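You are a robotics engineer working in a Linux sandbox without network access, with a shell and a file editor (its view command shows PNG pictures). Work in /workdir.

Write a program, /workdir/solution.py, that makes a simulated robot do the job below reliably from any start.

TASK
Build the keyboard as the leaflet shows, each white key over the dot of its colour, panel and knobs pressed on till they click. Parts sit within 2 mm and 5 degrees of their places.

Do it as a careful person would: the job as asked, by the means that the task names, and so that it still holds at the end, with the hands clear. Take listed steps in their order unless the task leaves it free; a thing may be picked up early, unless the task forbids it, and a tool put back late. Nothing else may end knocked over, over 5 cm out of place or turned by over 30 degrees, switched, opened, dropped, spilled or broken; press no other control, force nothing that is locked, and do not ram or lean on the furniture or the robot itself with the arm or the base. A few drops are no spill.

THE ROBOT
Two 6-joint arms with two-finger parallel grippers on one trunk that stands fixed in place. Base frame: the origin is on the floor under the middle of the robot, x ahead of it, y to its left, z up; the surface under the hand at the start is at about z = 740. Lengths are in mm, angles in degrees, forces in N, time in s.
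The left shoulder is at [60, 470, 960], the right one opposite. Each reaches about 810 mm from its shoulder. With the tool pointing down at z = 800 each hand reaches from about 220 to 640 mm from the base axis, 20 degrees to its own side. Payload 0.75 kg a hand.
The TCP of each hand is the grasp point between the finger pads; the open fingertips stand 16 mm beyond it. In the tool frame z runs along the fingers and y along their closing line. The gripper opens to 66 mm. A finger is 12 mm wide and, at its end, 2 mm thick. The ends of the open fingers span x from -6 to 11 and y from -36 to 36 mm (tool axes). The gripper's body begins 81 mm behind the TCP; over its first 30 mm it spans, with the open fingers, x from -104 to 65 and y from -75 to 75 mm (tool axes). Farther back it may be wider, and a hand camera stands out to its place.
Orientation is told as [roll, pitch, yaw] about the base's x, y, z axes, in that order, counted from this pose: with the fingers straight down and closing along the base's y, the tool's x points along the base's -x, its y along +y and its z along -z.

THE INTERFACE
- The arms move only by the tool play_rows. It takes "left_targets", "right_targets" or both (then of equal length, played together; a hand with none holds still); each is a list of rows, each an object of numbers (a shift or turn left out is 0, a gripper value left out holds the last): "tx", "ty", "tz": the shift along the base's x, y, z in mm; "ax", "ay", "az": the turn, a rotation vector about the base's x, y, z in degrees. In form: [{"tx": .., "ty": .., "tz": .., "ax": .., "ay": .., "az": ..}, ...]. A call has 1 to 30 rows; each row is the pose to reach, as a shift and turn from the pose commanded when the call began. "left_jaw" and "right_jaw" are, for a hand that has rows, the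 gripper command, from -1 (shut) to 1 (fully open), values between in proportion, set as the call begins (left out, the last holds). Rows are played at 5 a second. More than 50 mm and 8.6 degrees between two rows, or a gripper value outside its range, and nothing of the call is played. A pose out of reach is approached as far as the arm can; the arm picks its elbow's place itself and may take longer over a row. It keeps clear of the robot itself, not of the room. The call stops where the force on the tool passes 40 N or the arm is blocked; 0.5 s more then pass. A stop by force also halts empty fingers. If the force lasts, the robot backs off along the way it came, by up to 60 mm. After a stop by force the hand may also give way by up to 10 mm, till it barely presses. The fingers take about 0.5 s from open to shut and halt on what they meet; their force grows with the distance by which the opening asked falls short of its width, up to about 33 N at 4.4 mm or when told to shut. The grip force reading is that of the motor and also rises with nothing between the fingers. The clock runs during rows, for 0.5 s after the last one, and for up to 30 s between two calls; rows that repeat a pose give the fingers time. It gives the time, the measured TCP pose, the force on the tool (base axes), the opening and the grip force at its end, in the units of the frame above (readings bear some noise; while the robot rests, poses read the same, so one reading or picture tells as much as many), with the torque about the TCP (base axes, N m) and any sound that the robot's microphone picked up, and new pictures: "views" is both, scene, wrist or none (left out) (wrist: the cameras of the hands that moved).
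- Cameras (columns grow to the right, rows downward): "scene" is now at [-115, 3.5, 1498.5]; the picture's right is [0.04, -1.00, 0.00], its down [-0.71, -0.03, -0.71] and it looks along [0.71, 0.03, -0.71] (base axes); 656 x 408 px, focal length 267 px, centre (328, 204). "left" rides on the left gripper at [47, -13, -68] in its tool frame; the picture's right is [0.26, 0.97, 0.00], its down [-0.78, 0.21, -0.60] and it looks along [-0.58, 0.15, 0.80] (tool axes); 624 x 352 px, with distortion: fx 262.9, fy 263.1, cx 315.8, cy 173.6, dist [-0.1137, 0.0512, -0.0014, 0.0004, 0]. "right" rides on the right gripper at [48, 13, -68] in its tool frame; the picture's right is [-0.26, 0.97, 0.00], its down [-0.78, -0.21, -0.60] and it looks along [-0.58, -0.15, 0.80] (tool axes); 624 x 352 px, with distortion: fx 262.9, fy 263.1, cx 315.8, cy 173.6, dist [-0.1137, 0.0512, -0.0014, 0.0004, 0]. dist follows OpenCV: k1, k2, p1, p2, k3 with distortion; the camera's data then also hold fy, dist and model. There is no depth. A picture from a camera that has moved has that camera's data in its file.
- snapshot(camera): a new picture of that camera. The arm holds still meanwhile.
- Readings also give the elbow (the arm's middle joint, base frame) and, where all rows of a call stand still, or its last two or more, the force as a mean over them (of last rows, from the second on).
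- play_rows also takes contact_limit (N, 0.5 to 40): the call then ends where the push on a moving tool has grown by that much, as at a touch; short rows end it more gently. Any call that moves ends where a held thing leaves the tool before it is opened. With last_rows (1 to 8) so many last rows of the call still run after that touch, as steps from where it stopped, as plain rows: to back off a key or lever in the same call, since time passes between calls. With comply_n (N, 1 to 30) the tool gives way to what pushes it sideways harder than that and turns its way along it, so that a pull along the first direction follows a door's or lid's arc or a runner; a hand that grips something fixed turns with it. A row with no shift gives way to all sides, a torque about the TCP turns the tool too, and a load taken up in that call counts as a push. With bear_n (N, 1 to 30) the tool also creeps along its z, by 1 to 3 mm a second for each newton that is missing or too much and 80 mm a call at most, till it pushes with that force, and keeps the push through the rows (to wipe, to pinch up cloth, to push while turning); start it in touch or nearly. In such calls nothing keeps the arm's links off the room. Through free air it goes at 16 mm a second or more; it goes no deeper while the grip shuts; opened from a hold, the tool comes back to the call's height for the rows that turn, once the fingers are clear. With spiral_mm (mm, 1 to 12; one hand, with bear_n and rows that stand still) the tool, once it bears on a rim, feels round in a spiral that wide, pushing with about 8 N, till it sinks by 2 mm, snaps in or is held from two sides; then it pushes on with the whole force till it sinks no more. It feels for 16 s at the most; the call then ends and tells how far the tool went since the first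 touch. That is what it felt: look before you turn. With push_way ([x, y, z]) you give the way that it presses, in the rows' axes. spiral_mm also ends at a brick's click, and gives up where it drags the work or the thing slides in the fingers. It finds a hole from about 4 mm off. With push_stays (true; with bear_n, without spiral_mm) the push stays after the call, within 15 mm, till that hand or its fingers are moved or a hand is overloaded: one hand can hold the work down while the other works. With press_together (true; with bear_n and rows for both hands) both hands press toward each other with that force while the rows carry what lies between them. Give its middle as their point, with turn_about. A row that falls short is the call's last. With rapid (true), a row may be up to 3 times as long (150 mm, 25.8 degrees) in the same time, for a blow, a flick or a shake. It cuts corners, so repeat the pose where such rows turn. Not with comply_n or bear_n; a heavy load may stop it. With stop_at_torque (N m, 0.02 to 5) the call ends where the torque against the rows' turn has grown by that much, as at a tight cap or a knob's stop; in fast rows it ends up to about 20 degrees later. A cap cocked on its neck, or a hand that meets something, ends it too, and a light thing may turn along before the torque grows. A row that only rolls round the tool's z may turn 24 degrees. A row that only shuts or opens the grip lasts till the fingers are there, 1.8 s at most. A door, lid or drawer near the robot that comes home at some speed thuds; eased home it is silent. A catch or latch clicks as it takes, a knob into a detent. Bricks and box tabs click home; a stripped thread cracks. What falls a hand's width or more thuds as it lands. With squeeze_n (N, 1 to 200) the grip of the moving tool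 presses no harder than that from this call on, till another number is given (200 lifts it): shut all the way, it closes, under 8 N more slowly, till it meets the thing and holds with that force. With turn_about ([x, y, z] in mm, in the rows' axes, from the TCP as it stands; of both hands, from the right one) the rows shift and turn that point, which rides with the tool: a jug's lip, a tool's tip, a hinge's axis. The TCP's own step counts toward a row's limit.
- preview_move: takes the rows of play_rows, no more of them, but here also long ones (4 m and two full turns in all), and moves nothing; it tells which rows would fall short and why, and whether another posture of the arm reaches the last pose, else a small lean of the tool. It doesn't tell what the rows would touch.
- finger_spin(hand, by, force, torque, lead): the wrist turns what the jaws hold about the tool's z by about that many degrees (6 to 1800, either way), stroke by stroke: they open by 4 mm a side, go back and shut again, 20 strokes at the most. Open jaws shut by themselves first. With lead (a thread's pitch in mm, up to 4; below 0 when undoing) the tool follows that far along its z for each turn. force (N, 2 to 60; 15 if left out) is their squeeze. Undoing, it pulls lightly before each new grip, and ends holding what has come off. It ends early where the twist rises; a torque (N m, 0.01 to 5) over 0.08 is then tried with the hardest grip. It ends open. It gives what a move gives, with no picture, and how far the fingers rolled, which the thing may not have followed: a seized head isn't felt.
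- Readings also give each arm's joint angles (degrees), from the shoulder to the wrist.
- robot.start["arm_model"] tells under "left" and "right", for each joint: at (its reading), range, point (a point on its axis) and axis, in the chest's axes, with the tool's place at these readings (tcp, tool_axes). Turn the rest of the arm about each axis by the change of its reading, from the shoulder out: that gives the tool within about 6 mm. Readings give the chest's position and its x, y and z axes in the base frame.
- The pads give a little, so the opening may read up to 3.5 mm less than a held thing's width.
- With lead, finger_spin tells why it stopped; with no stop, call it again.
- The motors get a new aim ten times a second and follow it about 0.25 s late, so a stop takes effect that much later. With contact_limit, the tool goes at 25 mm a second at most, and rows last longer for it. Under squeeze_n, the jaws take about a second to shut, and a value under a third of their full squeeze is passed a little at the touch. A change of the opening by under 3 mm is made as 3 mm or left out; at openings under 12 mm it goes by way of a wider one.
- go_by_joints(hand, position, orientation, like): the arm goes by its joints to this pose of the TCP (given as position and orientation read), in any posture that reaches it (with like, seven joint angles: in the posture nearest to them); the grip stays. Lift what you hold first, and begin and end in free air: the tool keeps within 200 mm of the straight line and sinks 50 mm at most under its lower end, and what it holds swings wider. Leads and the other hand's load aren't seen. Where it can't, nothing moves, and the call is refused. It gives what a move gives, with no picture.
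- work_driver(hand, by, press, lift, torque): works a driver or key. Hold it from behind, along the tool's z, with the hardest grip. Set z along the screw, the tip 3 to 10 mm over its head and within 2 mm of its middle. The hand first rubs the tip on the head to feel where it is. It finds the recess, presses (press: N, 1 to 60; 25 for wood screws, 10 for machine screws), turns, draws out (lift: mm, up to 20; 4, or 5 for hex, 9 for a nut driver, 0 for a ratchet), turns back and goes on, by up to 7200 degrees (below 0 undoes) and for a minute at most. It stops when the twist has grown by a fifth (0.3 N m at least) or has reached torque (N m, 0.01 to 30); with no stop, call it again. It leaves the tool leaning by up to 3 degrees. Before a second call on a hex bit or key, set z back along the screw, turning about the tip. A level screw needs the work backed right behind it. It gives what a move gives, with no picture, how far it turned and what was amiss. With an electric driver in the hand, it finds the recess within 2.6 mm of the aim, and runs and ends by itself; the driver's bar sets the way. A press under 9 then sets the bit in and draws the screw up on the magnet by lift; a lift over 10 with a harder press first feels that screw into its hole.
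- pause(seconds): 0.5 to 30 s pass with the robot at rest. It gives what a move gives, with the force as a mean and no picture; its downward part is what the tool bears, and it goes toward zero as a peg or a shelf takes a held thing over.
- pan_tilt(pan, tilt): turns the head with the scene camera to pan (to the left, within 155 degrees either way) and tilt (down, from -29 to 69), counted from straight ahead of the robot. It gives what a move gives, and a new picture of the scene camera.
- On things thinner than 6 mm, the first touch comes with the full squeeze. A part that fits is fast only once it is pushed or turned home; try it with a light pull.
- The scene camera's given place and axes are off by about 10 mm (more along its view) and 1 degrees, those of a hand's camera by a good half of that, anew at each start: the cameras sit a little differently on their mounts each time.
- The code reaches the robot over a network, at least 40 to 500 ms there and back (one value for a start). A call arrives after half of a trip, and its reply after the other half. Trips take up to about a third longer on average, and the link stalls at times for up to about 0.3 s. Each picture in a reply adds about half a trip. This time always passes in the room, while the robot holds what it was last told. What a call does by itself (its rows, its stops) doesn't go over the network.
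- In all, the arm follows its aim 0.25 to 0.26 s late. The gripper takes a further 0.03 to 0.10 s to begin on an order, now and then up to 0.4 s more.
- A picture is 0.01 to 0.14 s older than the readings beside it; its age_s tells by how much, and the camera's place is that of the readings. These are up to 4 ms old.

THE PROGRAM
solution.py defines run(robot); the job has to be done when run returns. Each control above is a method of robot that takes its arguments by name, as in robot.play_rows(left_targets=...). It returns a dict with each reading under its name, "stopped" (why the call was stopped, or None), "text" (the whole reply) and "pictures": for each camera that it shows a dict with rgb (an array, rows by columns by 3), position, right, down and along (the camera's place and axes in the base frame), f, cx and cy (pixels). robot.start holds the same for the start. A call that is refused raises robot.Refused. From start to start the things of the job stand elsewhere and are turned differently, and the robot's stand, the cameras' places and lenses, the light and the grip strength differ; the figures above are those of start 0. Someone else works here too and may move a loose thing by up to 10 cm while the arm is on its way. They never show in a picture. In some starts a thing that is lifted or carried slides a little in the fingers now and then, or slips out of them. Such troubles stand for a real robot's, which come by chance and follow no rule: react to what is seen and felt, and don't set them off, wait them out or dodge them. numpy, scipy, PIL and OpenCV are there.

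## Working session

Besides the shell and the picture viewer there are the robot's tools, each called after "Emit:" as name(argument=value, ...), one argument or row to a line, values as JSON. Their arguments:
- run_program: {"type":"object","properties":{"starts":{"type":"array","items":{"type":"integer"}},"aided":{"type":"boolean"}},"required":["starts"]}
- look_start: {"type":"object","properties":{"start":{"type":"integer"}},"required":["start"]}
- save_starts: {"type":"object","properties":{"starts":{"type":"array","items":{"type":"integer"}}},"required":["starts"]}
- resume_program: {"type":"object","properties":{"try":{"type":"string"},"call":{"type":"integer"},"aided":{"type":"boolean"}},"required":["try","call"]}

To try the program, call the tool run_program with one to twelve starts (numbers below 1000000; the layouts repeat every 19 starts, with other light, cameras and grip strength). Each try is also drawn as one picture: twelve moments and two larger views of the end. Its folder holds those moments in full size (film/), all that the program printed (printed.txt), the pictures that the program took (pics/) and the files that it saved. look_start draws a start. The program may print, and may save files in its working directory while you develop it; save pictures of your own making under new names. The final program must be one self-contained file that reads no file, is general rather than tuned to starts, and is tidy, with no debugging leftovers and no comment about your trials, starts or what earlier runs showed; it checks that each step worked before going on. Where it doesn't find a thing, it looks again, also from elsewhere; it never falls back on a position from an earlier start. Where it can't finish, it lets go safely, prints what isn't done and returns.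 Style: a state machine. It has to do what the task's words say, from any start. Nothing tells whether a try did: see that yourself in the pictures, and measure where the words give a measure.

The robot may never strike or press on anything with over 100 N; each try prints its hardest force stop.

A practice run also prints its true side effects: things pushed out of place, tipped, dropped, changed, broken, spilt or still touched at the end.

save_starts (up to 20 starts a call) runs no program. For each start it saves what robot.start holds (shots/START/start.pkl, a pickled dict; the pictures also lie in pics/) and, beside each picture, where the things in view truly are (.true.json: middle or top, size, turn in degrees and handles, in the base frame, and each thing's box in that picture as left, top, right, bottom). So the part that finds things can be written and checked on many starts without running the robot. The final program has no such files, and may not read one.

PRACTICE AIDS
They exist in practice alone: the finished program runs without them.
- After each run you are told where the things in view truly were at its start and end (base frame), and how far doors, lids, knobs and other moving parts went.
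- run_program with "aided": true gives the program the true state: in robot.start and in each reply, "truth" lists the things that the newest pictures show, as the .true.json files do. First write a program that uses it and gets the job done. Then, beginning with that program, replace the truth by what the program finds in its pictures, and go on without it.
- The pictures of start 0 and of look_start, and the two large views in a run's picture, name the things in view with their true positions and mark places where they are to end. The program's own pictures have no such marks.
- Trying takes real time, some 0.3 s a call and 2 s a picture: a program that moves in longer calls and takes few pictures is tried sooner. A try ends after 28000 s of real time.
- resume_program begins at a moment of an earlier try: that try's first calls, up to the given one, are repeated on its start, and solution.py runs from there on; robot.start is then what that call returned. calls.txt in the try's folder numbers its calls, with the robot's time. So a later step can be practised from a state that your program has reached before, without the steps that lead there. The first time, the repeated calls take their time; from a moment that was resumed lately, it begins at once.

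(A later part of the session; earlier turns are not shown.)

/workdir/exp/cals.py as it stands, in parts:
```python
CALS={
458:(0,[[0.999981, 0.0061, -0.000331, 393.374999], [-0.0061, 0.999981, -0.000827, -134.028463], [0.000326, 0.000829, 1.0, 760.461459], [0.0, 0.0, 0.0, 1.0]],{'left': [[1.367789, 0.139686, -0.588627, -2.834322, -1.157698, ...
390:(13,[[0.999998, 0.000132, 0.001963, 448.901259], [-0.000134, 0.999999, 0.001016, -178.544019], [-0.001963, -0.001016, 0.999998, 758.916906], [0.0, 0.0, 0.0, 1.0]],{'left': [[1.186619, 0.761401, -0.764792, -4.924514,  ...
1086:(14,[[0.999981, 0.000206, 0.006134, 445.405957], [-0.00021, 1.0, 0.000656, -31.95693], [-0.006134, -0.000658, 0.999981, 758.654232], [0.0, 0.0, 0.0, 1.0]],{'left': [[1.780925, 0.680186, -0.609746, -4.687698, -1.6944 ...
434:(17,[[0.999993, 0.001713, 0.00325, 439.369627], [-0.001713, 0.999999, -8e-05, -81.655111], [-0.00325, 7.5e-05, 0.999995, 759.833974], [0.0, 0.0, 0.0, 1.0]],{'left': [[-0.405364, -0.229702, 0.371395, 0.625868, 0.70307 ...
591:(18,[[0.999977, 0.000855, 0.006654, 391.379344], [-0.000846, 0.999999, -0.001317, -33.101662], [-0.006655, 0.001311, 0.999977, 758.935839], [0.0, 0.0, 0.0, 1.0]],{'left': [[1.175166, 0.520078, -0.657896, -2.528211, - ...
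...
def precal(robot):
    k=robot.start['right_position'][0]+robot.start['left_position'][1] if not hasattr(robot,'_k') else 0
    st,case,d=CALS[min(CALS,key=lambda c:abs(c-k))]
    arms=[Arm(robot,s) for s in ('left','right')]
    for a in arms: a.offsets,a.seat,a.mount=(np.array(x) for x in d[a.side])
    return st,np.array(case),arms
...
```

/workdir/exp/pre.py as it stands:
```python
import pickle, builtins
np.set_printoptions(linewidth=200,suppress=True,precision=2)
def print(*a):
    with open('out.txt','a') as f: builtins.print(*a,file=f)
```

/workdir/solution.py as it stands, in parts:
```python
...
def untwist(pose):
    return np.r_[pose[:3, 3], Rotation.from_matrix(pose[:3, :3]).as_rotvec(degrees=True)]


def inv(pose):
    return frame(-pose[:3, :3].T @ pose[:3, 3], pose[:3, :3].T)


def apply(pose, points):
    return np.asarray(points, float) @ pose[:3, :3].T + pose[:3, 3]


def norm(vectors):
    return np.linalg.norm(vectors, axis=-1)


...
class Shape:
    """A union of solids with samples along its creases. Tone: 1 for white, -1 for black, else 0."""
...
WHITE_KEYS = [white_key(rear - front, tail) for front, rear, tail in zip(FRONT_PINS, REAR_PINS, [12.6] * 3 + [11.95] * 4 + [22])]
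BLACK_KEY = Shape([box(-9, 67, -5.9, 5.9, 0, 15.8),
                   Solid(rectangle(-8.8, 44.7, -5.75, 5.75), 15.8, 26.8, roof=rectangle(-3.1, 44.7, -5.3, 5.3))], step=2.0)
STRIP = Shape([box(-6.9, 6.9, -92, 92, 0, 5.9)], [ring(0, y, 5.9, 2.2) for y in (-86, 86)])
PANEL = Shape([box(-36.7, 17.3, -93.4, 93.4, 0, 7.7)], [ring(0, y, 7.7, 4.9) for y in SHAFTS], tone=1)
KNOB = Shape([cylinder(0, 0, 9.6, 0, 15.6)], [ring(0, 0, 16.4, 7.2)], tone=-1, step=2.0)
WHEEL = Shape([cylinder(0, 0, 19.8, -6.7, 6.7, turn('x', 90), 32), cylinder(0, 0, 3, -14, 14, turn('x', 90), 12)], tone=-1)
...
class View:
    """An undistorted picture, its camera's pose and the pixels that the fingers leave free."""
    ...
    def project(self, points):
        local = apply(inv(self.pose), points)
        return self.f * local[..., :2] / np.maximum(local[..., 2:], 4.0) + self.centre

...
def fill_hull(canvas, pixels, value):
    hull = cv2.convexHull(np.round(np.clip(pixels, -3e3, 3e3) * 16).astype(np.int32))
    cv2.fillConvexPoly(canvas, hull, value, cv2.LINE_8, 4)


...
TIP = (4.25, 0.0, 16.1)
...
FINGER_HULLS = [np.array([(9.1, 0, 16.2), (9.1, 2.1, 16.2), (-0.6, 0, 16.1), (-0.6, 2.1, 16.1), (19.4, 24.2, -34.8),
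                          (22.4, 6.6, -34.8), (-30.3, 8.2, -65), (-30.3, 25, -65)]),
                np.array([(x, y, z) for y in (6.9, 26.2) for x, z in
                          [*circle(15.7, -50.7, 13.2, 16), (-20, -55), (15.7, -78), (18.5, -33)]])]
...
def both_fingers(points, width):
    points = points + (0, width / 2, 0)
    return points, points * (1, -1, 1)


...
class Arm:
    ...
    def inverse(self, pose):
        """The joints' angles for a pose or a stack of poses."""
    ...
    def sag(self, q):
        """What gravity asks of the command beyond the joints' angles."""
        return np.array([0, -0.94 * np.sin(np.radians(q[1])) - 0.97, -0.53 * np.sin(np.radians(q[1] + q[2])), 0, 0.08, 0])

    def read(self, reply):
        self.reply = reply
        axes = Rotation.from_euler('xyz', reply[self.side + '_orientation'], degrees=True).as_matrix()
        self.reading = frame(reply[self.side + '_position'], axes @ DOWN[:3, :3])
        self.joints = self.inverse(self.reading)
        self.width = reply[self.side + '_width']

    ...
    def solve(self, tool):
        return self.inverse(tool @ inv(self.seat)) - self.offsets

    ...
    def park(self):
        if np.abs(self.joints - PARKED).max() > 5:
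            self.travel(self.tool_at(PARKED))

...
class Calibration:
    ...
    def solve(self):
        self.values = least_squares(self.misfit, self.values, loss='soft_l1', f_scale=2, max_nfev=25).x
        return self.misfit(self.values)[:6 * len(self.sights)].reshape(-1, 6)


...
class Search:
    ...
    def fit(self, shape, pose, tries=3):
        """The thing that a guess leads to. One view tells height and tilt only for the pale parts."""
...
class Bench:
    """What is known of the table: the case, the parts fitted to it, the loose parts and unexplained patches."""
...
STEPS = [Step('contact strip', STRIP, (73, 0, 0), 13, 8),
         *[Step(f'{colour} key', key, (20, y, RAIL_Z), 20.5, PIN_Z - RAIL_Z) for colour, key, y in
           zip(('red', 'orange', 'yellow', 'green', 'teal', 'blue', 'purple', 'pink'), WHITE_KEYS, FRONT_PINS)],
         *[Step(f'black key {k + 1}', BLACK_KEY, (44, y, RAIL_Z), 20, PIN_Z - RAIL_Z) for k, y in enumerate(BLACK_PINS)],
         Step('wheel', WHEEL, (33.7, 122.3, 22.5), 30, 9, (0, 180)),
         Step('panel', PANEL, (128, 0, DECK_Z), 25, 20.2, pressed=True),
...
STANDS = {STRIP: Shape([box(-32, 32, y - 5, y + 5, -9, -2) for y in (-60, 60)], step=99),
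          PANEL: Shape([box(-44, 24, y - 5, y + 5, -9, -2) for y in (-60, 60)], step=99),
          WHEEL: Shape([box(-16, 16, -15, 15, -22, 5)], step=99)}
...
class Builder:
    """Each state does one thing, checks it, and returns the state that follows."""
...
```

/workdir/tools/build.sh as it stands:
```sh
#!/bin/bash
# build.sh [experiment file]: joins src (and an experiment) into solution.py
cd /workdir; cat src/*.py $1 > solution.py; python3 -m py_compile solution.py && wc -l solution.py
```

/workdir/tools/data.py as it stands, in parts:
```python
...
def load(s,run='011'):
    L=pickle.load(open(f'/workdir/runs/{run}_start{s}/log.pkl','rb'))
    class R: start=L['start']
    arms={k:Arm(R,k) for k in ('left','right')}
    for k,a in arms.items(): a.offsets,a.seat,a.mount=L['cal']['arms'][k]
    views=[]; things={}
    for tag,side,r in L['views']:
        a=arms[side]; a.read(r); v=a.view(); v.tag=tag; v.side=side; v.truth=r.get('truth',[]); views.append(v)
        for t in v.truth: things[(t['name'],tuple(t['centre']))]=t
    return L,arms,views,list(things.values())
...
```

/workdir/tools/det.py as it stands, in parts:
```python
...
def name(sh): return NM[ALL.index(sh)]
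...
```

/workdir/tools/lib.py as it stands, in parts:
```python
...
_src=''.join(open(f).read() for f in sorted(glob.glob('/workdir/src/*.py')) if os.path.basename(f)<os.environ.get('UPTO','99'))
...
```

```bash
cd /workdir; cat src/80_builder.py; cat exp/cals.py | cut -c1-300; cat tools/lib.py
```

```text
# ---------------------------------------------------------------- the state machine

LOOK_AXES = np.array([turn('z', yaw) @ turn('x', roll) @ hand_axes(0, lean) for yaw in range(-180, 180, 15)
                      for roll in (-26, -13, 0, 13, 26) for lean in (-15, 0, 13, 27, 42)])
CASE_SIGHTS = ((-150, 40, 210), (-90, 10, 190), (0, -10, 190), (-30, 20, 230), (-120, 45, 150), (150, 40, 170))
SURVEY = [(-75, 0), (-50, -165), (-50, -290), (-30, -410), (130, -410), (130, -290), (140, -165), (190, 10),
          (150, 215), (130, 335), (120, 460), (-50, 460), (-50, 335), (-60, 200)]
PECKS = [(0, 0), (0, 0), (0.9, 0), (-0.9, 0), (0, 0.9), (0, -0.9), (1.5, 0.7), (-1.5, -0.7), (-1.5, 0.7), (1.5, -0.7)]


class Load:
    """A part in the fingers. `held` is its pose in the tool's frame."""

    def __init__(self, thing, grip, tool):
        self.shape, self.sure, self.site, self.width = thing.shape, thing.sure, grip['site'], grip['width']
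        self.fits, self.skewed = np.isfinite(grip['fitting']) and grip['cost'] < SKEWED, grip['cost'] >= SKEWED
        self.about_site = self.shape.moved(inv(self.site))
        seen = inv(tool) @ thing.pose @ self.site
        square = Rotation.align_vectors([(0, np.sign(seen[1, 1]), 0)], [seen[:3, 1]])[0].as_matrix()
        self.guesses = [frame(seen[:3, 3] * (1, 0, 1), square @ seen[:3, :3])] + [seen @ shift(y=-seen[1, 3] * seen[1, 1])] * int(self.skewed)
        self.held = self.guesses[0] @ inv(self.site)

    def measure(self, view, tool):
        """Finds how the part sits in the fingers, whether as it was taken or slid. Tells how sure that is."""
        sights, turning = [(view, self.about_site, ())], 1 - 0.7 * (self.shape is KNOB)
        firm = np.array([2, 0.5, 0.6, 1, 1.5 * turning, 0.8]) * (1 + 2 * self.skewed)
        loose = np.array([8, 0.6, 2.5, 1.5, 8 * turning, 1]) * (1 + self.skewed)
        best = max((best_fit(sights, tool @ guess, firm, firm * 0.6, 4) for guess in self.guesses), key=lambda fit: fit.merit)
        if best.share < 0.75 or best.ends < 0.6:
            slid = best_fit(sights, tool @ self.guesses[0], loose, loose * 0.6, 16)
            if slid.merit > 1.2 * best.merit and slid.share > 0.45:
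                best, self.guesses = slid, [inv(tool) @ slid.pose]
        if best.share > 0.35:
            self.held = inv(tool) @ best.pose @ inv(self.site)
        return best.share


class Builder:
    """Each state does one thing, checks it, and returns the state that follows."""

    def __init__(self, robot):
        self.robot, self.steps = robot, list(STEPS)
        self.arms = [Arm(robot, side) for side in ('left', 'right')]
        self.arm, self.random = self.arms[1], np.random.default_rng(0)
        self.bench = self.case = self.thing = self.grip = self.plan = self.search = None
        self.tries = self.pecks = self.stops = 0

    def run(self):
        state = self.calibrate
        while state is not None:
            try:
                state = state()
            except (Blocked, self.robot.Refused) as trouble:
                print('stopped:', trouble)
                self.stops += 1
                state = self.back_off if self.stops < 8 else self.give_up if self.stops < 12 else None

    @property
    def step(self):
        return self.steps[0]

    def use(self, arm):
        self.arms[1 - self.arms.index(arm)].park()
        self.arm = arm

    def look(self, target, distance, slant=5.0, along=None, arm=None, near=None, whim=0.0):
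        """A view of a point from about that far and that slant, and across a given line."""
        relief, offers = Relief(self.bench), []
        for other in self.arms if arm is None else [arm]:
            tools, rays = other.looking(target, distance, LOOK_AXES)
            costs = relief.cost(other, tools, [OPEN], 35) + np.abs(np.degrees(np.arccos(-rays[:, 2])) - slant) / 12
            costs += np.abs(other.solve(tools) - (other.joints if near is None else near)).max(1) / 100 + 0.5 * (other is not self.arm)
            costs += whim * self.random.random(len(costs))
            if along is not None:
                costs += 2 * np.abs(tools[:, :3, 1] @ along) + 3 * np.abs(rays @ along)
            offers.append((costs.min(), other, tools[costs.argmin()]))
        cost, arm, tool = min(offers, key=lambda offer: offer[0])
        if np.isinf(cost):
            return self.look(target, distance + 40, slant, along) if distance < 450 else self.arm.view()
        self.use(arm)
        arm.travel(tool, width=OPEN, rest=2, views='wrist')
        return arm.view()

    # -------- getting ready

    def calibrate(self):
        """Finds the case, and from it and the fingers how the cameras and joints really stand."""
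        for arm in self.arms:
            arm.park()
        for pan, tilt in ((0, 48), (-20, 42), (20, 42), (0, 35)):
            picture = self.robot.pan_tilt(pan=pan, tilt=tilt)['pictures']['scene']
            case = spot_case(View(picture, frame(picture['position'], np.c_[picture['right'], picture['down'], picture['along']])))
            if case is not None:
                break
        else:
            return self.give_up
        calibration = Calibration(self.arms, case)
        for arm in self.arms:
            self.use(arm)
            if not (self.find_mount(arm, case[0, 3] + 64) and self.sight_case(arm, calibration) >= 4):
                return self.give_up
        self.bench = Bench(calibration.case)
        return self.survey

    def find_mount(self, arm, x):
        for y in (330, 200, 420):
            spot = np.array([x, -y * arm.sign, MAT_Z])
            axes = hand_axes(heading(spot - arm.shoulder) - 90 * arm.sign, 10)
            arm.travel(arm.looking(spot, 230, axes)[0], width=OPEN, views='wrist')
            views = [arm.view()]
            for width in (42, 22):
                arm.grip(width, 3, views='wrist')
                views.append(arm.view())
            if fit_mount(arm, views):
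                return True
        return False

    def sight_case(self, arm, calibration):
        """Looks at the case from several postures. Tells in how many it was found."""
        count = 0
        for k, (yaw, lean, distance) in enumerate(CASE_SIGHTS * 2):
            if k >= len(CASE_SIGHTS) <= count + 1:
                break
            middle = apply(calibration.case, (64, 23, 15))
            way = heading(middle - arm.shoulder)
            tools = np.array([arm.looking(middle, distance + 40 * (k >= len(CASE_SIGHTS)), turn('z', way) @ turn('y', -back)
                                          @ hand_axes(yaw * arm.sign, lean))[0] for back in range(0, 50, 4)])
            tools = tools[arm.strain(tools, 20) < 1]
            if len(tools):
                arm.travel(tools[0], width=OPEN, rest=2, views='wrist')
                view = arm.view()
                fit = fit_case_from_afar(view, calibration.case)
                if fit.share > 0.45:
                    calibration.add(arm, view, fit)
                    calibration.solve()
                    count += 1
        return count

    def survey(self):
        for x, y in SURVEY:
            self.bench.observe(self.look(apply(self.bench.case, (x, y, 0)), 320))
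        return self.next_step

    # -------- finding and taking a part

    def next_step(self):
        self.thing, self.search, self.tries, self.stops, self.bench.failed = None, None, 0, 0, []
        return self.choose if self.steps else self.finish

    def candidates(self):
        things = [thing for thing in self.bench.things if thing.shape is self.step.shape and thing.sure]
        return things or [thing for thing in self.bench.things if not thing.sure and self.step.shape in WHITE_KEYS]

    def choose(self):
        """Picks the part and the arm. Of like parts, one that lies awkwardly goes first, while the case is still low."""
        self.tries += 1
        if self.tries > 16:
            return self.give_up
        offers = [(*Planner(self.arms, self.bench, self.step, thing).first_grip(), thing) for thing in self.candidates()]
        offers = [offer for offer in offers if np.isfinite(offer[0])]
        if not offers:
            return self.find
        _, arm, self.grip, self.thing = min(offers, key=lambda offer: (
            offer[0] - 100 * (offer[0] > SKEWED) - 5 * offer[3].rank + 0.4 * (offer[1] is not self.arm)))
        self.use(arm)
        return self.inspect

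    def places_to_search(self):
        for _ in range(2):
            if self.thing is not None:
                yield from [(self.thing.middle, 300)] * 2
            yield from [(thing.middle, 200) for thing in self.candidates()]
            yield from [(place, 200) for place in self.bench.odd_places()]
            yield from [(apply(self.bench.case, (*self.random.normal(point, 25), 0)), 280) for point in SURVEY]

    def find(self):
        """Looks again: where the part was, at patches that nothing explains, then everywhere."""
        self.search = self.search or self.places_to_search()
        for place, distance in self.search:
            self.bench.observe(self.look(place, distance, 15, whim=2))
            if self.candidates():
                return self.choose
        return self.give_up

    def inspect(self):
        """Looks at the part from the side, then from just above the grip, and measures it in both views."""
        arm, thing = self.arm, self.thing
        along = None if thing.shape is KNOB else (thing.pose @ self.grip['site'])[:3, 0]
        side = self.look(thing.middle, max(170, 1.25 * norm(thing.shape.high - thing.shape.low)), 24, along, arm,
                         arm.solve(thing.pose @ self.grip['pose']), whim=0.3 * (self.tries - 1))
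        self.bench.observe(side)
        thing = min(self.candidates(), key=lambda other: norm(other.middle - self.thing.middle), default=None)
        if thing is None or norm(thing.middle - self.thing.middle) > 15 or not self.replan(thing):
            return self.choose
        relief = Relief(self.bench)
        tools = np.array([shift(z=rise) for rise in (28, 40, 55, 70)]) @ thing.pose @ self.grip['pose']
        hover = tools[np.argmin(relief.cost(arm, tools, [OPEN], MAT_LEVEL).clip(0, 9) + np.arange(4) * 0.7)]
        arm.swoop(hover, lead=arm.route(shift(z=5) @ hover), views='wrist')
        above = arm.view()
        if not self.bench.measure(thing, side, above):
            self.bench.observe(above)
            return self.choose
        planned = thing.pose @ self.grip['pose']
        if not self.replan(thing):
            return self.choose
        if norm(untwist(inv(planned) @ thing.pose @ self.grip['pose'])[3:]) > 12:
            hover = shift(z=28) @ thing.pose @ self.grip['pose']
            arm.swoop(hover, lead=arm.route(shift(z=5) @ hover), width=self.grip['opening'])
        return self.pick

    def replan(self, thing):
        """Plans the grip anew for a thing that was seen better. Tells whether it is still this arm's job."""
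        cost, arm, self.grip = Planner(self.arms, self.bench, self.step, thing).first_grip(self.arm, self.thing.pose @ self.grip['pose'])
        self.thing = thing
        return arm is self.arm and np.isfinite(cost)

    def close_on(self, arm, thing, grip):
        """Sinks onto a thing and shuts the fingers. Tells whether they hold it."""
        up = (thing.pose @ grip['site'])[:3, 2]
        start = shift(*15 * up) @ thing.pose @ grip['pose']
        arm.settle(start, 1.5, 2, down=-up, width=grip['opening'])
        arm.swoop(start, 15, -up)
        load = Load(thing, grip, arm.tool)
        arm.grip(0, 5)
        if grip['width'] - 5 < arm.width < grip['width'] + (8 if load.skewed else 3):
            arm.load = load
        else:
            arm.grip(grip['opening'], 3)
        return arm.load is not None

    def pick(self):
        arm, thing = self.arm, self.thing
        self.bench.failed.append(thing.pose @ self.grip['pose'])
        if self.close_on(arm, thing, self.grip):
            self.bench.take(thing)
        arm.line(shift(*32 * (thing.pose @ self.grip['site'])[:3, 2]) @ arm.tool, 8.0, learn=0, rest=2,
                 views='wrist' if arm.load else 'none')
        if arm.load is None:
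            return self.choose
        arm.load.measure(arm.view(), arm.tool)
        return self.carry

    # -------- with a part in the fingers

    def planner(self):
        load = self.arm.load
        return Planner(self.arms, self.bench, self.step, Thing(load.shape, self.arm.tool @ load.held, 1, load.sure))

    def carry(self):
        """Decides where the part goes from this grip: to its place, to a better spot, or to the other hand."""
        arm, load = self.arm, self.arm.load
        if arm.width < load.width - 5:
            return self.lost
        planner, grip = self.planner(), inv(load.held)
        if load.fits and load.sure and load.shape is self.step.shape:
            cost, slot, release = planner.placings(arm, grip[None], np.array([load.width]))[0]
            if np.isfinite(cost):
                self.plan = self.step.slots[int(slot)], release
                return self.approach
        self.plan = planner.staging(arm, grip, load.width, *planner.good_spots())[1]
        if self.plan is not None:
            return self.stage
        upright = load.site[2, 2] > 0.7
        if not upright or not load.skewed:
            cost, *self.plan = planner.hand_over(arm, grip, load.width)
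            if np.isfinite(cost):
                return self.hand_over
        self.plan = planner.staging(arm, grip, load.width, *planner.any_spots(inv(frame((0, 0, 0), load.site[:3, :3]))))[1]
        return self.give_up if self.plan is None else self.stage

    def stage(self):
        """Lays the part on the mat, to be taken again."""
        arm, load = self.arm, self.arm.load
        above = shift(z=12.5) @ self.plan @ inv(load.held)
        arm.swoop(above, lead=arm.route(shift(z=6) @ above))
        if arm.width < load.width - 5:
            return self.lost
        arm.swoop(above, 12)
        self.let_go(arm, 12)
        self.thing = Thing(load.shape, self.plan, 0.75, load.sure, 200)
        self.bench.things.append(self.thing)
        arm.line(shift(z=30) @ arm.tool, learn=0)
        return self.choose

    def let_go(self, arm, gap):
        arm.grip(min(arm.load.width + gap, OPEN), 3)
        arm.load = None

    def hand_over(self):
        giver, taker = self.arm, self.arms[1 - self.arms.index(self.arm)]
        load, (pose, grip) = giver.load, self.plan
        giver.travel(pose @ inv(load.held), rest=2, views='wrist')
        if giver.width < load.width - 5:
            return self.lost
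        load.measure(giver.view(), giver.tool)
        pose = giver.tool @ load.held
        ready = shift(*35 * (pose @ grip['site'])[:3, 2]) @ pose @ grip['pose']
        afar = ready @ shift(z=-70) if np.isfinite(taker.strain(ready @ shift(z=-70), 0)) else ready
        taker.follow(taker.route(afar) + taker.straight(afar, ready, 15.0), rest=2, width=OPEN * 0.7, views='wrist')
        view = taker.view()
        giver.mask_fingers(view)
        fit = best_fit([(view, load.shape, ())], pose, (3, 3, 3, 2, 2, 2), (2, 2, 2, 1, 1, 1), 10)
        if not self.close_on(taker, Thing(load.shape, fit.pose if fit.share > 0.4 else pose, 1, load.sure, square=False), grip):
            taker.line(ready)
            taker.line(afar)
            taker.park()
            self.tries += 2
            return self.carry if self.tries < 16 else self.give_up
        self.let_go(giver, 12)
        giver.line(giver.tool @ shift(z=-70))
        self.use(taker)
        taker.grip(0, 1, views='wrist')
        taker.load.fits = False
        taker.load.measure(taker.view(), taker.tool)
        return self.carry

    def lost(self):
        """The part has left the fingers: it is looked for under the hand and along the way."""
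        self.thing = Thing(self.arm.load.shape, shift(*self.arm.tool[:2, 3], MAT_Z), 0)
        self.arm.load, self.search = None, None
        return self.find

    # -------- fitting a part

    def goal(self, height, aside=(0, 0)):
        return self.case @ shift(*aside) @ self.plan[0] @ shift(z=height) @ inv(self.arm.load.held)

    def sight(self):
        """Measures the held part and the case in one picture. Tells whether both were found."""
        arm, view = self.arm, self.arm.view()
        share = arm.load.measure(view, arm.tool)
        case = self.bench.fit_case(view, self.case, [(arm.load.shape, arm.tool @ arm.load.held)])
        self.case = self.case if case is None else case
        return share > 0.35 and case is not None

    def approach(self):
        arm, self.case, self.pecks = self.arm, self.bench.case, 0
        high = max(self.step.hover + 3, DECK_Z + 6 - self.plan[0][2, 3])
        arm.swoop(self.goal(high), lead=arm.route(self.goal(high + 8)), views='wrist')
        if arm.width < arm.load.width - 5:
            return self.lost
        if not self.sight():
            arm.load.fits = False
            return self.carry
        if high > self.step.hover + 5:
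            arm.settle(self.goal(high), 1.5)
        arm.settle(self.goal(self.step.hover), 0.7)
        self.sight()
        return self.peck

    def peck(self):
        """Lowers the part onto its pins; the depth that it reaches tells whether they went in."""
        arm, step, load = self.arm, self.step, self.arm.load
        cost, _, release = self.planner().placings(arm, inv(load.held)[None], np.array([load.width]))[0]
        if np.isinf(cost) or self.pecks == len(PECKS):
            load.fits = False
            return self.carry
        arm.swoop(self.goal(step.hover, PECKS[self.pecks]), step.hover - release, views='wrist')
        self.pecks += 1
        if arm.width < load.width - 5:
            return self.lost
        self.sight()
        aside, rise = seating(step.shape, inv(self.case @ self.plan[0]) @ arm.tool @ load.held)
        if rise < step.meet - 2 and aside < 2:
            return self.release
        arm.line(shift(z=step.hover - rise + 4) @ arm.tool, 6.0, learn=0)
        return self.peck

    def release(self):
        arm, self.clicked = self.arm, False
        if self.step.shape is KNOB:
            self.clicked = self.bear(arm, arm.tool)
        self.let_go(arm, 7)
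        arm.line(shift(z=32) @ arm.tool, 8.0, learn=0)
        return self.press if self.step.shape is PANEL else self.check

    def bear(self, arm, tool):
        """Presses harder and harder till something clicks. Tells whether it did."""
        for force in (6, 12, 18, 24, 30):
            arm.press(tool, force)
            if arm.heard('click'):
                break
        clicked = arm.heard('click')
        arm.press(arm.tool, 0)
        return clicked

    def press(self):
        """Presses the part home with the shut fingertips."""
        step, slot = self.step, self.case @ self.plan[0]
        relief = Relief(self.bench)
        for x, y in PRESS_POINTS.get(step.shape, [step.shape.middle[:2]]):
            point = apply(slot, (x, y, step.shape.high[2]))
            leans = np.array([hand_axes(yaw, lean) for yaw in range(0, 360, 15) for lean in range(0, 43, 7)])
            tools = shift(*point) @ leans @ shift(0.6, 0, -TIP[2])
            costs = [relief.cost(arm, shift(z=1) @ tools, [0], MAT_LEVEL) + 4 * (1 + tools[:, 2, 2]) + (arm is not self.arm)
                     + np.abs(arm.solve(tools) - arm.joints).max(1) / 150 + arm.solve(tools)[:, 1].clip(58) / 4 for arm in self.arms]
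            which, k = np.unravel_index(np.argmin(costs), np.shape(costs))
            arm, above = self.arms[which], shift(z=step.meet + 3) @ tools[k]
            self.use(arm)
            arm.swoop(above, lead=arm.route(shift(z=6) @ above), width=0)
            arm.swoop(above, step.meet + 3)
            self.clicked = self.bear(arm, arm.tool) or self.clicked
            arm.line(shift(z=30) @ arm.tool, 8.0, learn=0)
        return self.check

    def check(self):
        """Looks whether the part sits in its place."""
        step, slot = self.step, self.plan[0]
        self.arm.grip(OPEN, 3, views='wrist')
        view = self.arm.view()
        case = self.bench.fit_case(view, self.case, [(step.shape, self.case @ slot)])
        case = self.case if case is None else case
        fit = best_fit([(view, step.shape, self.bench.surroundings(case))], case @ slot,
                       freedom(step.shape, slot, 1.5, 4, 2, 1.5), freedom(step.shape, slot, 0.7, 2.5, 1, 0.5), 8)
        aside, rise = seating(step.shape, inv(case @ slot) @ fit.pose)
        self.verdict = fit.share, aside, rise
        self.bench.install(step.shape, slot)
        print(self.steps.pop(0).name, 'is in its place')
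        return self.next_step

    # -------- ending

    def back_off(self):
        """After a stop: up and away from whatever was met."""
        arm = self.arm
        if self.bench is None:
            return self.calibrate
        if arm.load is not None and arm.width < arm.load.width - 5:
            return self.lost
        arm.line(arm.lifted(arm.tool), learn=0)
        return self.choose if arm.load is None else self.carry

    def give_up(self):
        print('not done:', ', '.join(step.name for step in self.steps))
        arm, load = self.arm, self.arm.load
        if load is not None:
            planner = self.planner()
            self.plan = planner.staging(arm, inv(load.held), load.width, *planner.any_spots(inv(frame((0, 0, 0), load.site[:3, :3]))))[1]
            if self.plan is not None:
                self.stage()
        return self.finish

    def finish(self):
        for arm in sorted(self.arms, key=lambda arm: arm is not self.arm):
            arm.park()


def run(robot):
    Builder(robot).run()
CALS={
458:(0,[[0.999981, 0.0061, -0.000331, 393.374999], [-0.0061, 0.999981, -0.000827, -134.028463], [0.000326, 0.000829, 1.0, 760.461459], [0.0, 0.0, 0.0, 1.0]],{'left': [[1.367789, 0.139686, -0.588627, -2.834322, -1.157698, -1.279836], [[0.999949, -0.000306, 0.010117, -0.559115], [0.000343, 0.999993, -
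390:(13,[[0.999998, 0.000132, 0.001963, 448.901259], [-0.000134, 0.999999, 0.001016, -178.544019], [-0.001963, -0.001016, 0.999998, 758.916906], [0.0, 0.0, 0.0, 1.0]],{'left': [[1.186619, 0.761401, -0.764792, -4.924514, -1.127315, 0.13987], [[0.999933, 4.4e-05, 0.011574, -0.503869], [-1.4e-05, 0.999
1086:(14,[[0.999981, 0.000206, 0.006134, 445.405957], [-0.00021, 1.0, 0.000656, -31.95693], [-0.006134, -0.000658, 0.999981, 758.654232], [0.0, 0.0, 0.0, 1.0]],{'left': [[1.780925, 0.680186, -0.609746, -4.687698, -1.694439, -1.940176], [[0.999956, -0.000433, 0.009383, -0.774993], [0.000481, 0.999987
434:(17,[[0.999993, 0.001713, 0.00325, 439.369627], [-0.001713, 0.999999, -8e-05, -81.655111], [-0.00325, 7.5e-05, 0.999995, 759.833974], [0.0, 0.0, 0.0, 1.0]],{'left': [[-0.405364, -0.229702, 0.371395, 0.625868, 0.70307, -0.649507], [[0.999919, -0.000157, 0.012704, -0.517686], [0.000182, 0.999998, 
591:(18,[[0.999977, 0.000855, 0.006654, 391.379344], [-0.000846, 0.999999, -0.001317, -33.101662], [-0.006655, 0.001311, 0.999977, 758.935839], [0.0, 0.0, 0.0, 1.0]],{'left': [[1.175166, 0.520078, -0.657896, -2.528211, -0.536407, -0.137357], [[0.99992, -1e-05, 0.012652, -0.58477], [7.7e-05, 0.999986
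}
def precal(robot):
    k=robot.start['right_position'][0]+robot.start['left_position'][1] if not hasattr(robot,'_k') else 0
    st,case,d=CALS[min(CALS,key=lambda c:abs(c-k))]
    arms=[Arm(robot,s) for s in ('left','right')]
    for a in arms: a.offsets,a.seat,a.mount=(np.array(x) for x in d[a.side])
    return st,np.array(case),arms
NAMES=['red','orange','yellow','green','teal','blue','purple','pink']
GAUGE={0:(2,-2),13:(9.6,3.7),14:(6,.7),17:(-2.4,1.3),18:(1.7,-.2)}
def truth_pose(t,st):
    n=t['name'].split()[0]
    sh=WHITE_KEYS[NAMES.index(n)] if n in NAMES else dict(black=BLACK_KEY,contact=STRIP,control=PANEL,modulation=WHEEL,ribbed=KNOB)[n]
    return sh,shift(*GAUGE[st])@shift(*t['centre'])@turn('z',t['yaw']+90)@shift(*-sh.middle)@shift(z=-1.5*(n=='contact'))
def multi(sights,T,spread,n=10,jit=(3.5,3.5,1,.3,.3,1.5)):
    rng=np.random.default_rng(0); best=None; c=shift(*sights[0][1].middle)
    for k in range(n):
        f=Fit(sights,T,spread,(5,3,2,2),T@c@twist(rng.normal(size=6)*jit*bool(k))@inv(c))
        if best is None or f.count>best.count: best=f
    return best
import glob,pickle,sys,os,time,json
_src=''.join(open(f).read() for f in sorted(glob.glob('/workdir/src/*.py')) if os.path.basename(f)<os.environ.get('UPTO','99'))
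open('/workdir/v/_all.py','w').write(_src)
exec(compile(_src,'/workdir/v/_all.py','exec'))
np.set_printoptions(linewidth=200,suppress=True,precision=2)
def show(view,items=(),sc=2,crop=None,gamma=1):
    """items: (shape,pose[,blockers])"""
    im=np.clip(view.rgb,0,255); im=(255*(im/255)**gamma).astype(np.uint8)
    im=np.ascontiguousarray(im[...,::-1]); im[view.free==0]=im[view.free==0]*.7+[60,0,0]
    im=cv2.resize(im,None,fx=sc,fy=sc,interpolation=cv2.INTER_CUBIC)
    for it in items:
        p,_,b=view.visible(*it)
        for q,bb in zip(view.project(apply(it[1],p)),b):
            cv2.circle(im,tuple(np.round(((q+.5)*sc-.5)*16).astype(int)),14,(0,0,255) if bb.any() else (0,255,255),-1,cv2.LINE_AA,4)
    if crop is not None:
        l,t,r,b=[int(max(0,c*sc)) for c in crop]; im=im[t:b,l:r]
    return im
def montage(ims,cols,out='/workdir/v/a.png'):
    h=max(i.shape[0] for i in ims); w=max(i.shape[1] for i in ims); rows=-(-len(ims)//cols)
    M=np.zeros((rows*h,min(cols,len(ims))*w,3),np.uint8)
    for k,i in enumerate(ims):
        if i.ndim==2: i=np.dstack([i]*3)
        M[k//cols*h:k//cols*h+i.shape[0],k%cols*w:k%cols*w+i.shape[1]]=i
    cv2.imwrite(out,M)
```

```bash
cd /workdir; ls runs/013_start0 runs/013_start0/pics | head -60; head -c 1500 runs/013_start0/calls.txt; echo; cat runs/013_start0/printed.txt | head -30; cat exp/peck.py; du -sh runs; df -h /workdir | tail -1
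```

```text
runs/013_start0:
calls.txt
film
film.png
log.pkl
out.txt
pics
printed.txt
solution.py

runs/013_start0/pics:
000_left.json
000_left.png
000_right.json
000_right.png
000_scene.json
000_scene.png
004_scene.json
004_scene.png
005_right.json
005_right.png
017_right.json
017_right.png
022_right.json
022_right.png
023_right.json
023_right.png
035_right.json
035_right.png
037_right.json
037_right.png
041_right.json
041_right.png
045_right.json
045_right.png
049_right.json
049_right.png
053_right.json
053_right.png
057_right.json
057_right.png
061_right.json
061_right.png
065_right.json
065_right.png
066_right.json
066_right.png
068_right.json
068_right.png
069_right.json
069_right.png
080_right.json
080_right.png
085_right.json
085_right.png
087_right.json
087_right.png
098_right.json
098_right.png
100_right.json
1 4.3 s play_rows
2 7.9 s play_rows
3 9.2 s pan_tilt
4 15.4 s play_rows
5 16.9 s play_rows
6 18.5 s play_rows
7 19.6 s play_rows
8 21.2 s play_rows
9 22.5 s play_rows
10 24.1 s play_rows
11 25.2 s play_rows
12 26.9 s play_rows
13 27.9 s play_rows
14 29.4 s play_rows
15 30.6 s play_rows
16 33.4 s play_rows
17 35.4 s play_rows
18 39.1 s play_rows
19 40.6 s play_rows
20 42.2 s play_rows
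21 43.4 s play_rows
22 45.0 s play_rows
23 46.2 s play_rows
24 47.8 s play_rows
25 49.0 s play_rows
26 50.6 s play_rows
27 51.6 s play_rows
28 53.0 s play_rows
29 55.6 s play_rows
30 57.2 s play_rows
31 58.4 s play_rows
32 61.0 s play_rows
33 62.8 s play_rows
34 64.0 s play_rows
35 66.6 s play_rows
36 68.2 s play_rows
37 69.4 s play_rows
38 72.0 s play_rows
39 73.5 s play_rows
40 74.7 s play_rows
41 77.3 s play_rows
42 78.8 s play_rows
43 80.0 s play_rows
44 82.6 s play_rows
45 84.1 s play_rows
46 85.3 s play_rows
47 88.0 s play_rows
48 89.8 s play_rows
49 90.9 s play_rows
50 93.5 s play_rows
51 95.1 s play_rows
52 96.8 s play_rows
53 102.6 s play_rows
54 104.0 s play_rows
55 105.8 s play_rows
56 106.9 s play_rows
57 108.6 s play_rows
58 109.8 s play_rows
59 111.4 s play_rows
60 112.6 s play_rows
61 114.2 s play_rows
62 115.3 s play_rows
63 116.6 s play_rows
64 117.8 s play_rows
65 120.6 s play_rows
66 122.6 s play_rows
67 128.6 s play_rows
68 130.0 s play_rows
69 131.6 s play_rows
70 132.8 s play_rows
71 134.4 s play_rows
72 135.6 s play_rows
73 137.2 s play_rows
74 138.5 s play_rows
75 140.2 s 
def run(robot):
    LOG=[]
    try:
        st,case,arms=precal(robot); b,a=arms; b.park(); a.park()
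        truth=robot.pan_tilt(pan=0,tilt=48)['truth']; rng=np.random.default_rng(st); placed=[]
        for name in {0:['pink','green'],14:['green','pink'],17:['orange','blue'],18:['green','blue']}[st]:
            t=[t for t in truth if name in t['name']][0]; sh,T=truth_pose(t,st); i=NAMES.index(name)
            G=shift(41,REAR_PINS[i]-FRONT_PINS[i],15.7-7)@hand_axes(180,36)@shift(0.6,0,-16.1)
            a.travel(shift(z=45)@T@G,width=40,views='wrist',rest=2); v=a.view()
            f=multi([(v,sh,())],T,(8,8,1,.5,.5,4)); print(name,'seen',round(f.share,2),untwist(inv(T)@f.pose)); T=f.pose
            a.settle(shift(z=16)@T@G,1.0); v=a.view()
            f=multi([(v,sh,())],T,(3,3,1,.5,.5,2),4); print('seen',round(f.share,2),untwist(inv(T)@f.pose)); T=f.pose
            a.grip(32); a.swoop(shift(z=12)@T@G,drop=12); print('at grasp',untwist(inv(T@G)@a.tool))
            held=inv(a.tool)@T
            a.grip(0,5,views='wrist'); print('width',a.width,a.reply['right_finger_force'],untwist(inv(T@G)@a.tool)); LOG.append(('grip',a.reply))
            fix=untwist(inv(inv(G))@held)*[1,0,1,0,1,0]; held=inv(G)@twist(fix)
            slot=shift(20,FRONT_PINS[i],0)
            a.travel(case@slot@shift(z=32)@inv(held),rest=2,views='wrist')
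            def look(tag,n=1):
                nonlocal held,case
                v=a.view(); 
                f=multi([(v,sh,())],a.tool@held,(2,.5,1,1.5,3,1),n,(1.5,.3,.5,.5,1,.5)); d=untwist(inv(a.tool@held)@f.pose); held=inv(a.tool)@f.pose
                bl=[(sh,f.pose)]+[(p,case) for p in placed]
                g=multi([(v,CASE,bl)],case,(3,3,3,1,1,1),n,(1.5,1.5,1.5,.2,.2,.2)); e=untwist(inv(case)@g.pose); case=g.pose
                LOG.append((tag,a.reply,a.tool@a.mount,f.pose,case,i))
                print(tag,'key',round(f.share,2),d,'case',round(g.share,2),round(g.count),e)
            def pins():
                P=inv(case@slot)@a.tool@held; o=REAR_PINS[i]-FRONT_PINS[i]
                return apply(P,[(0,0,0),(82,o,0)])-[(0,0,PIN_Z),(82,o,PIN_Z)]
            look('hover',6)
            a.settle(case@slot@shift(z=29)@inv(held),.7); look('hover')
            for k in range(10):
                off=shift(*rng.normal(size=2)*.4*(k%2))
                goal=case@slot@off@shift(z=28)@inv(held)
                a.swoop(goal,drop=11,views='wrist'); p=pins(); print(k,'off',off[:2,3],'pins',p.ravel(),'F',a.reply['right_contact_force'],'t',a.reply['t'])
                miss=untwist(inv(shift(z=-11)@goal)@a.tool)
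                look('peck'); print('   seen',pins().ravel())
                if pins()[:,2].max()<-2.5 and k>6: break
                a.line(goal,6.,learn=0)
            a.swoop(a.tool) if 0 else 0
            a.grip(a.width+8,3,views='wrist'); LOG.append(('open',a.reply))
            a.line(shift(z=25)@a.tool,views='wrist',learn=0); v=a.view()
            g=Fit([(v,CASE,[(sh,case@slot@shift(z=RAIL_Z))])],case,(3,3,3,1,1,1)); f=multi([(v,sh,())],g.pose@slot@shift(z=RAIL_Z),(2,2,5,3,3,2),6,(1,1,3,1,1,1))
            print('END',round(f.share,2),untwist(inv(g.pose@slot)@f.pose)); LOG.append(('end',a.reply,a.tool@a.mount,f.pose,g.pose,i))
            placed.append(sh.moved(slot@shift(z=RAIL_Z)))
        a.park()
    finally: pickle.dump(LOG,open('log.pkl','wb'))
630M	runs
/dev/vda        252G  2.2G   79G   3% /
```

```bash
cd /workdir; cat > exp/dev.py <<'EOF'

# ======== development wrapper
import io, time, traceback, types, base64, zlib
NAMES=['red','orange','yellow','green','teal','blue','purple','pink']
KNOWN={'strip':STRIP,'black':BLACK_KEY,'wheel':WHEEL,'panel':PANEL,'knob':KNOB,**dict(zip(NAMES,WHITE_KEYS))}
def nm(shape): return next((k for k,v in KNOWN.items() if v is shape),'?')
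REG={**KNOWN,**{'stand'+nm(k):v for k,v in STANDS.items()},**{'step%d'%i:s for i,s in enumerate(STEPS)}}
RID={id(v):k for k,v in REG.items()}
CLS={c.__name__:c for c in list(globals().values()) if isinstance(c,type) and c.__module__==Builder.__module__}
class Pk(pickle.Pickler):
    def persistent_id(self,o):
        if id(o) in RID: return ('reg',RID[id(o)])
        if isinstance(o,Spy): return ('robot',)
        if isinstance(o,types.GeneratorType): return ('none',)
        if isinstance(o,type) and CLS.get(o.__name__) is o: return ('cls',o.__name__)
        if isinstance(o,dict) and 'pictures' in o and 'text' in o: return ('reply',)
        if isinstance(o,Shape) and getattr(o,'_src',None): return ('moved',o._src[0],o._src[1].tolist())
        if isinstance(o,View): return ('none',)
class Up(pickle.Unpickler):
    def persistent_load(self,p):
        if p[0]=='reg': return REG[p[1]]
        if p[0]=='robot': return self.robot
        if p[0]=='cls': return CLS[p[1]]
        if p[0]=='reply': return self.robot.start
        if p[0]=='moved': return REG[p[1]].moved(np.array(p[2]))
def dumps(o):
    f=io.BytesIO(); Pk(f).dump(o); return f.getvalue()
def loads(b,robot):
    u=Up(io.BytesIO(b)); u.robot=robot; return u.load()
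_moved=Shape.moved
def moved(self,pose):
    o=_moved(self,pose); o._src=(RID[id(self)],pose.copy()) if id(self) in RID else None; return o
Shape.moved=moved
def slim(rep):
    s=dict(rep); s['pictures']={c:{k:v for k,v in p.items() if k!='rgb'} for c,p in rep.get('pictures',{}).items()}; return s
class Spy:
    def __init__(self,robot):
        self._r=robot; self.start=robot.start; self.Refused=robot.Refused; self.calls=[('start',{},slim(robot.start))]; self.t=robot.start['t']
    @property
    def n(self): return len(self.calls)-1
    def __getattr__(self,name):
        f=getattr(self._r,name)
        def g(**kw):
            try: rep=f(**kw)
            except self.Refused as e:
                self.calls.append((name,kw,str(e))); raise
            self.calls.append((name,kw,slim(rep))); self.t=rep.get('t',self.t)
            odd=[l for l in rep['text'].split('\n') if any(w in l.lower() for w in ('sound','click','thud','heard','stopped','short','slid','left the'))]
            if odd: print('   !!',self.n,' | '.join(odd)[:300])
            return rep
        return g
SPY=[None]; VIEWS=[]; STATES=[]
def hook(cls,name,after,before=None):
    f=getattr(cls,name)
    def g(self,*a,**k):
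        pre=before(self,*a,**k) if before else None
        r=f(self,*a,**k); after(self,r,pre,*a,**k); return r
    g.__name__=name; setattr(cls,name,g)
def fm(x,p=1): return np.array2string(np.asarray(x,float),precision=p,floatmode='fixed',separator=' ').replace('\n','')
def _v(self,r,pre):
    r.n=SPY[0].n; r.side=self.side; VIEWS.append((r.n,self.side,r.pose,self.tool,self.width))
hook(Arm,'view',_v)
hook(Load,'measure',lambda s,r,pre,view,tool,*a,**k: print('    held',view.n,'share %.2f'%r,'change',fm(untwist(inv(pre@s.site)@s.held@s.site))),lambda s,*a,**k: s.held.copy())
hook(Bench,'fit_case',lambda s,r,pre,view,guess,*a,**k: print('    case',view.n,None if r is None else fm(untwist(inv(guess)@r),2)))
hook(Bench,'measure',lambda s,r,pre,thing,side,above: print('    measure',side.n,above.n,r,nm(thing.shape),fm(untwist(inv(pre)@thing.pose)),'at',fm(untwist(inv(s.case)@thing.pose))),lambda s,thing,*a: thing.pose.copy())
def listing(b): return ' '.join('%s%s(%.0f,%.0f q%.2f)'%(nm(t.shape),'' if t.sure else '?',*apply(inv(b.case),t.middle)[:2],t.quality) for t in b.things)
hook(Bench,'observe',lambda s,r,pre,view,*a,**k: print('    observe',view.n,view.side,'gone:',[nm(t.shape) for t in pre if not any(o.shape is t.shape and norm(o.middle-t.middle)<8 for o in s.things)],'new:',[(nm(t.shape)+'?'*(not t.sure),round(float(t.quality),2)) for t in s.things if not any(o.shape is t.shape and norm(o.middle-t.middle)<8 for o in pre)]),lambda s,*a,**k:list(s.things))
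hook(Calibration,'add',lambda s,r,pre,arm,view,fit: print('    cal',view.n,arm.side,'%.2f'%fit.share))
hook(Arm,'press',lambda s,r,pre,tool,force,**k: print('    press',SPY[0].n,force,'F',s.reply[s.side+'_contact_force'],'moved',fm(apply(s.tool,TIP)-apply(tool,TIP),2),'dq',fm(s.joints-s.solve(tool),2),'cmd',fm(s.inverse(s.aim)-s.joints-s.sag(s.joints)-s.trim,2)))
hook(Arm,'grip',lambda s,r,pre,width,*a,**k: print('    grip',SPY[0].n,'%.1f'%width,'->',s.width,s.reply[s.side+'_finger_force']))
hook(Arm,'swoop',lambda s,r,pre,tool,drop=0.0,down=(0,0,-1),*a,**k: print('    swoop',SPY[0].n,'drop %.1f'%drop,'miss',fm(s.tool[:3,3]-tool[:3,3]-np.multiply(down,drop),2),fm(untwist(inv(tool)@s.tool)[3:]),'q',fm(s.joints,0),'F',s.reply[s.side+'_contact_force']))
_seating=seating
def seating(shape,pose):
    r=_seating(shape,pose); print('    seating aside %.2f rise %.2f'%r,fm(untwist(pose),2)); return r
def watch(name):
    f=getattr(Builder,name)
    def g(self):
        STATES.append((name,SPY[0].n,dumps(self)))
        print('%s call %d t=%.0f cpu=%.0f'%(name.upper(),SPY[0].n,SPY[0].t,time.process_time()),self.arm.side,self.steps[0].name if self.steps else '')
        r=f(self)
        if name in ('survey',): print('   ',listing(self.bench))
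        if name in ('choose','inspect') and r.__name__ in ('inspect','pick'):
            g_=self.grip; print('    ->',self.arm.side,nm(self.thing.shape),fm(untwist(inv(self.bench.case)@self.thing.pose),0),'cost %.1f fit %.1f'%(g_['cost'],g_['fitting']),'site',fm(g_['site'][:3,3]),'lean %.0f'%np.degrees(np.arccos(-(self.thing.pose@g_['pose'])[2,2])),'open %.0f'%g_['opening'])
        if name in ('next_step',): save()
        return r
    g.__name__=name; setattr(Builder,name,g)
for _n in 'calibrate survey next_step choose find inspect pick drag carry stage hand_over lost approach peck release press check mend review back_off give_up finish'.split():
    if hasattr(Builder,_n): watch(_n)
def save():
    if isinstance(SPY[0]._r,object) and not getattr(SPY[0]._r,'replay',0): pickle.dump(dict(calls=SPY[0].calls,views=VIEWS,states=STATES),open('log.pkl','wb'))
def start_key(robot): return round(robot.start['right_position'][0]+robot.start['left_position'][1])
def run(robot):
    spy=SPY[0]=Spy(robot)
    try:
        b=setup(spy) if 'setup' in globals() else None
        (b or Builder(spy)).run()
    except Exception:
        print(traceback.format_exc()); builtins.print('CRASH',traceback.format_exc()[-600:])
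    finally:
        print('END call %d t=%.0f cpu=%.0f'%(spy.n,spy.t,time.process_time())); save()
EOF
cat > exp/sub.py <<'EOF'
def setup(robot):
    k=start_key(robot); st=CALS[min(CALS,key=lambda c:abs(c-k))][0]
    want={0:None,13:('strip','wheel','panel','knob'),14:('wheel','teal','black key 1','black key 2'),17:('panel','knob 1','pink','black'),18:('yellow','black key 3','wheel')}[st]
    b=Builder(robot)
    if want is None: return b
    _,case,arms=precal(robot); b.arms=arms; b.arm=arms[1]
    b.steps=[s for w in want for s in STEPS if w in s.name]
    def calibrate():
        for a in b.arms: a.park()
        b.bench=Bench(case); return b.survey
    Builder.calibrate=lambda self: calibrate()
    return b
EOF
cat > tools/replay.py <<'EOF'
"""Offline replay: R=Run('runs/014_start0'); b,name=R.state(k); getattr(b,name)()"""
from lib import *
import builtins
exec(compile(open('/workdir/exp/dev.py').read(),'/workdir/exp/dev.py','exec'))
class Refused(Exception): pass
class End(Exception): pass
class Fake:
    replay=1; Refused=Refused
    def __init__(self,run,n): self.run,self.k=run,n; self.start=run.reply(n)
    def __getattr__(self,name):
        def g(**kw):
            self.k+=1
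            if self.k>=len(self.run.calls) or self.run.calls[self.k][0]!=name: raise End()
            if isinstance(self.run.calls[self.k][2],str): raise Refused(self.run.calls[self.k][2])
            return self.run.reply(self.k)
        return g
class Run:
    def __init__(self,d):
        self.d=d if d[0]=='/' else '/workdir/runs/'+d; self.__dict__.update(pickle.load(open(self.d+'/log.pkl','rb')))
        self.off=0
    def reply(self,n):
        r=dict(self.calls[n][2]); r['pictures']={c:dict(p,rgb=cv2.imread('%s/pics/%03d_%s.png'%(self.d,n+self.off,c))[...,::-1].copy()) for c,p in r['pictures'].items() if os.path.exists('%s/pics/%03d_%s.png'%(self.d,n+self.off,c))}
        return r
    def state(self,call,name=None):
        nme,n,blob=[s for s in self.states if s[1]<=call and (name is None or s[0]==name)][-1]
        spy=SPY[0]=Spy(Fake(self,n)); spy.calls=self.calls[:n+1]
        return loads(blob,spy),nme
    def view(self,n):
        _,side,pose,tool,width=[v for v in self.views if v[0]==n][-1]
        v=View(self.reply(n)['pictures'][side],pose); v.n,v.side,v.tool,v.width=n,side,tool,width
        fingers=np.zeros_like(v.free)
        for hull in FINGER_HULLS:
            for points in both_fingers(hull,width): fill_hull(fingers,v.project(apply(tool,points)),1)
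        v.free[cv2.dilate(fingers,np.ones((9,9),np.uint8))>0]=0
        return v
EOF
tools/build.sh "exp/pre.py exp/cals.py exp/dev.py exp/sub.py"; cd /tmp && python3 - <<'EOF'
import sys,pickle; sys.path.insert(0,'/workdir')
import solution as s
class R:
    start=pickle.load(open('/workdir/shots/0/start.pkl','rb'))
    class Refused(Exception): pass
    def play_rows(self,**k): raise KeyError('x')
s.run(R())
print(open('out.txt').read())
EOF
rm -f /tmp/out.txt
```

```text
1910 solution.py
CRASH n travel
    self.follow(self.route(tool), **options)
    ~~~~~~~~~~~^^^^^^^^^^^^^^^^^^^^^^^^^^^^^
  File "/workdir/solution.py", line 571, in follow
    self.play(aims + aims[-1:] * rest, **options)
    ~~~~~~~~~^^^^^^^^^^^^^^^^^^^^^^^^^^^^^^^^^^^^
  File "/workdir/solution.py", line 547, in play
    self.read(self.robot.play_rows(views='none' if rows else views, **options))
              ~~~~~~~~~~~~~~~~~~~~^^^^^^^^^^^^^^^^^^^^^^^^^^^^^^^^^^^^^^^^^^^^
  File "/workdir/solution.py", line 1842, in g
    try: rep=f(**kw)
             ~^^^^^^
  File "<stdin>", line 6, in play_rows
KeyError: 'x'

CALIBRATE call 0 t=0 cpu=1 right contact strip
Traceback (most recent call last):
  File "/workdir/solution.py", line 1894, in run
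    (b or Builder(spy)).run()
    ~~~~~~~~~~~~~~~~~~~~~~~^^
  File "/workdir/solution.py", line 1372, in run
    state = state()
  File "/workdir/solution.py", line 1878, in g
    r=f(self)
  File "/workdir/solution.py", line 1409, in calibrate
    arm.park()
    ~~~~~~~~^^
  File "/workdir/solution.py", line 635, in park
    self.travel(self.tool_at(PARKED))
    ~~~~~~~~~~~^^^^^^^^^^^^^^^^^^^^^^
  File "/workdir/solution.py", line 631, in travel
    self.follow(self.route(tool), **options)
    ~~~~~~~~~~~^^^^^^^^^^^^^^^^^^^^^^^^^^^^^
  File "/workdir/solution.py", line 571, in follow
    self.play(aims + aims[-1:] * rest, **options)
    ~~~~~~~~~^^^^^^^^^^^^^^^^^^^^^^^^^^^^^^^^^^^^
  File "/workdir/solution.py", line 547, in play
    self.read(self.robot.play_rows(views='none' if rows else views, **options))
              ~~~~~~~~~~~~~~~~~~~~^^^^^^^^^^^^^^^^^^^^^^^^^^^^^^^^^^^^^^^^^^^^
  File "/workdir/solution.py", line 1842, in g
    try: rep=f(**kw)
             ~^^^^^^
  File "<stdin>", line 6, in play_rows
KeyError: 'x'

END call 0 t=0 cpu=1
```

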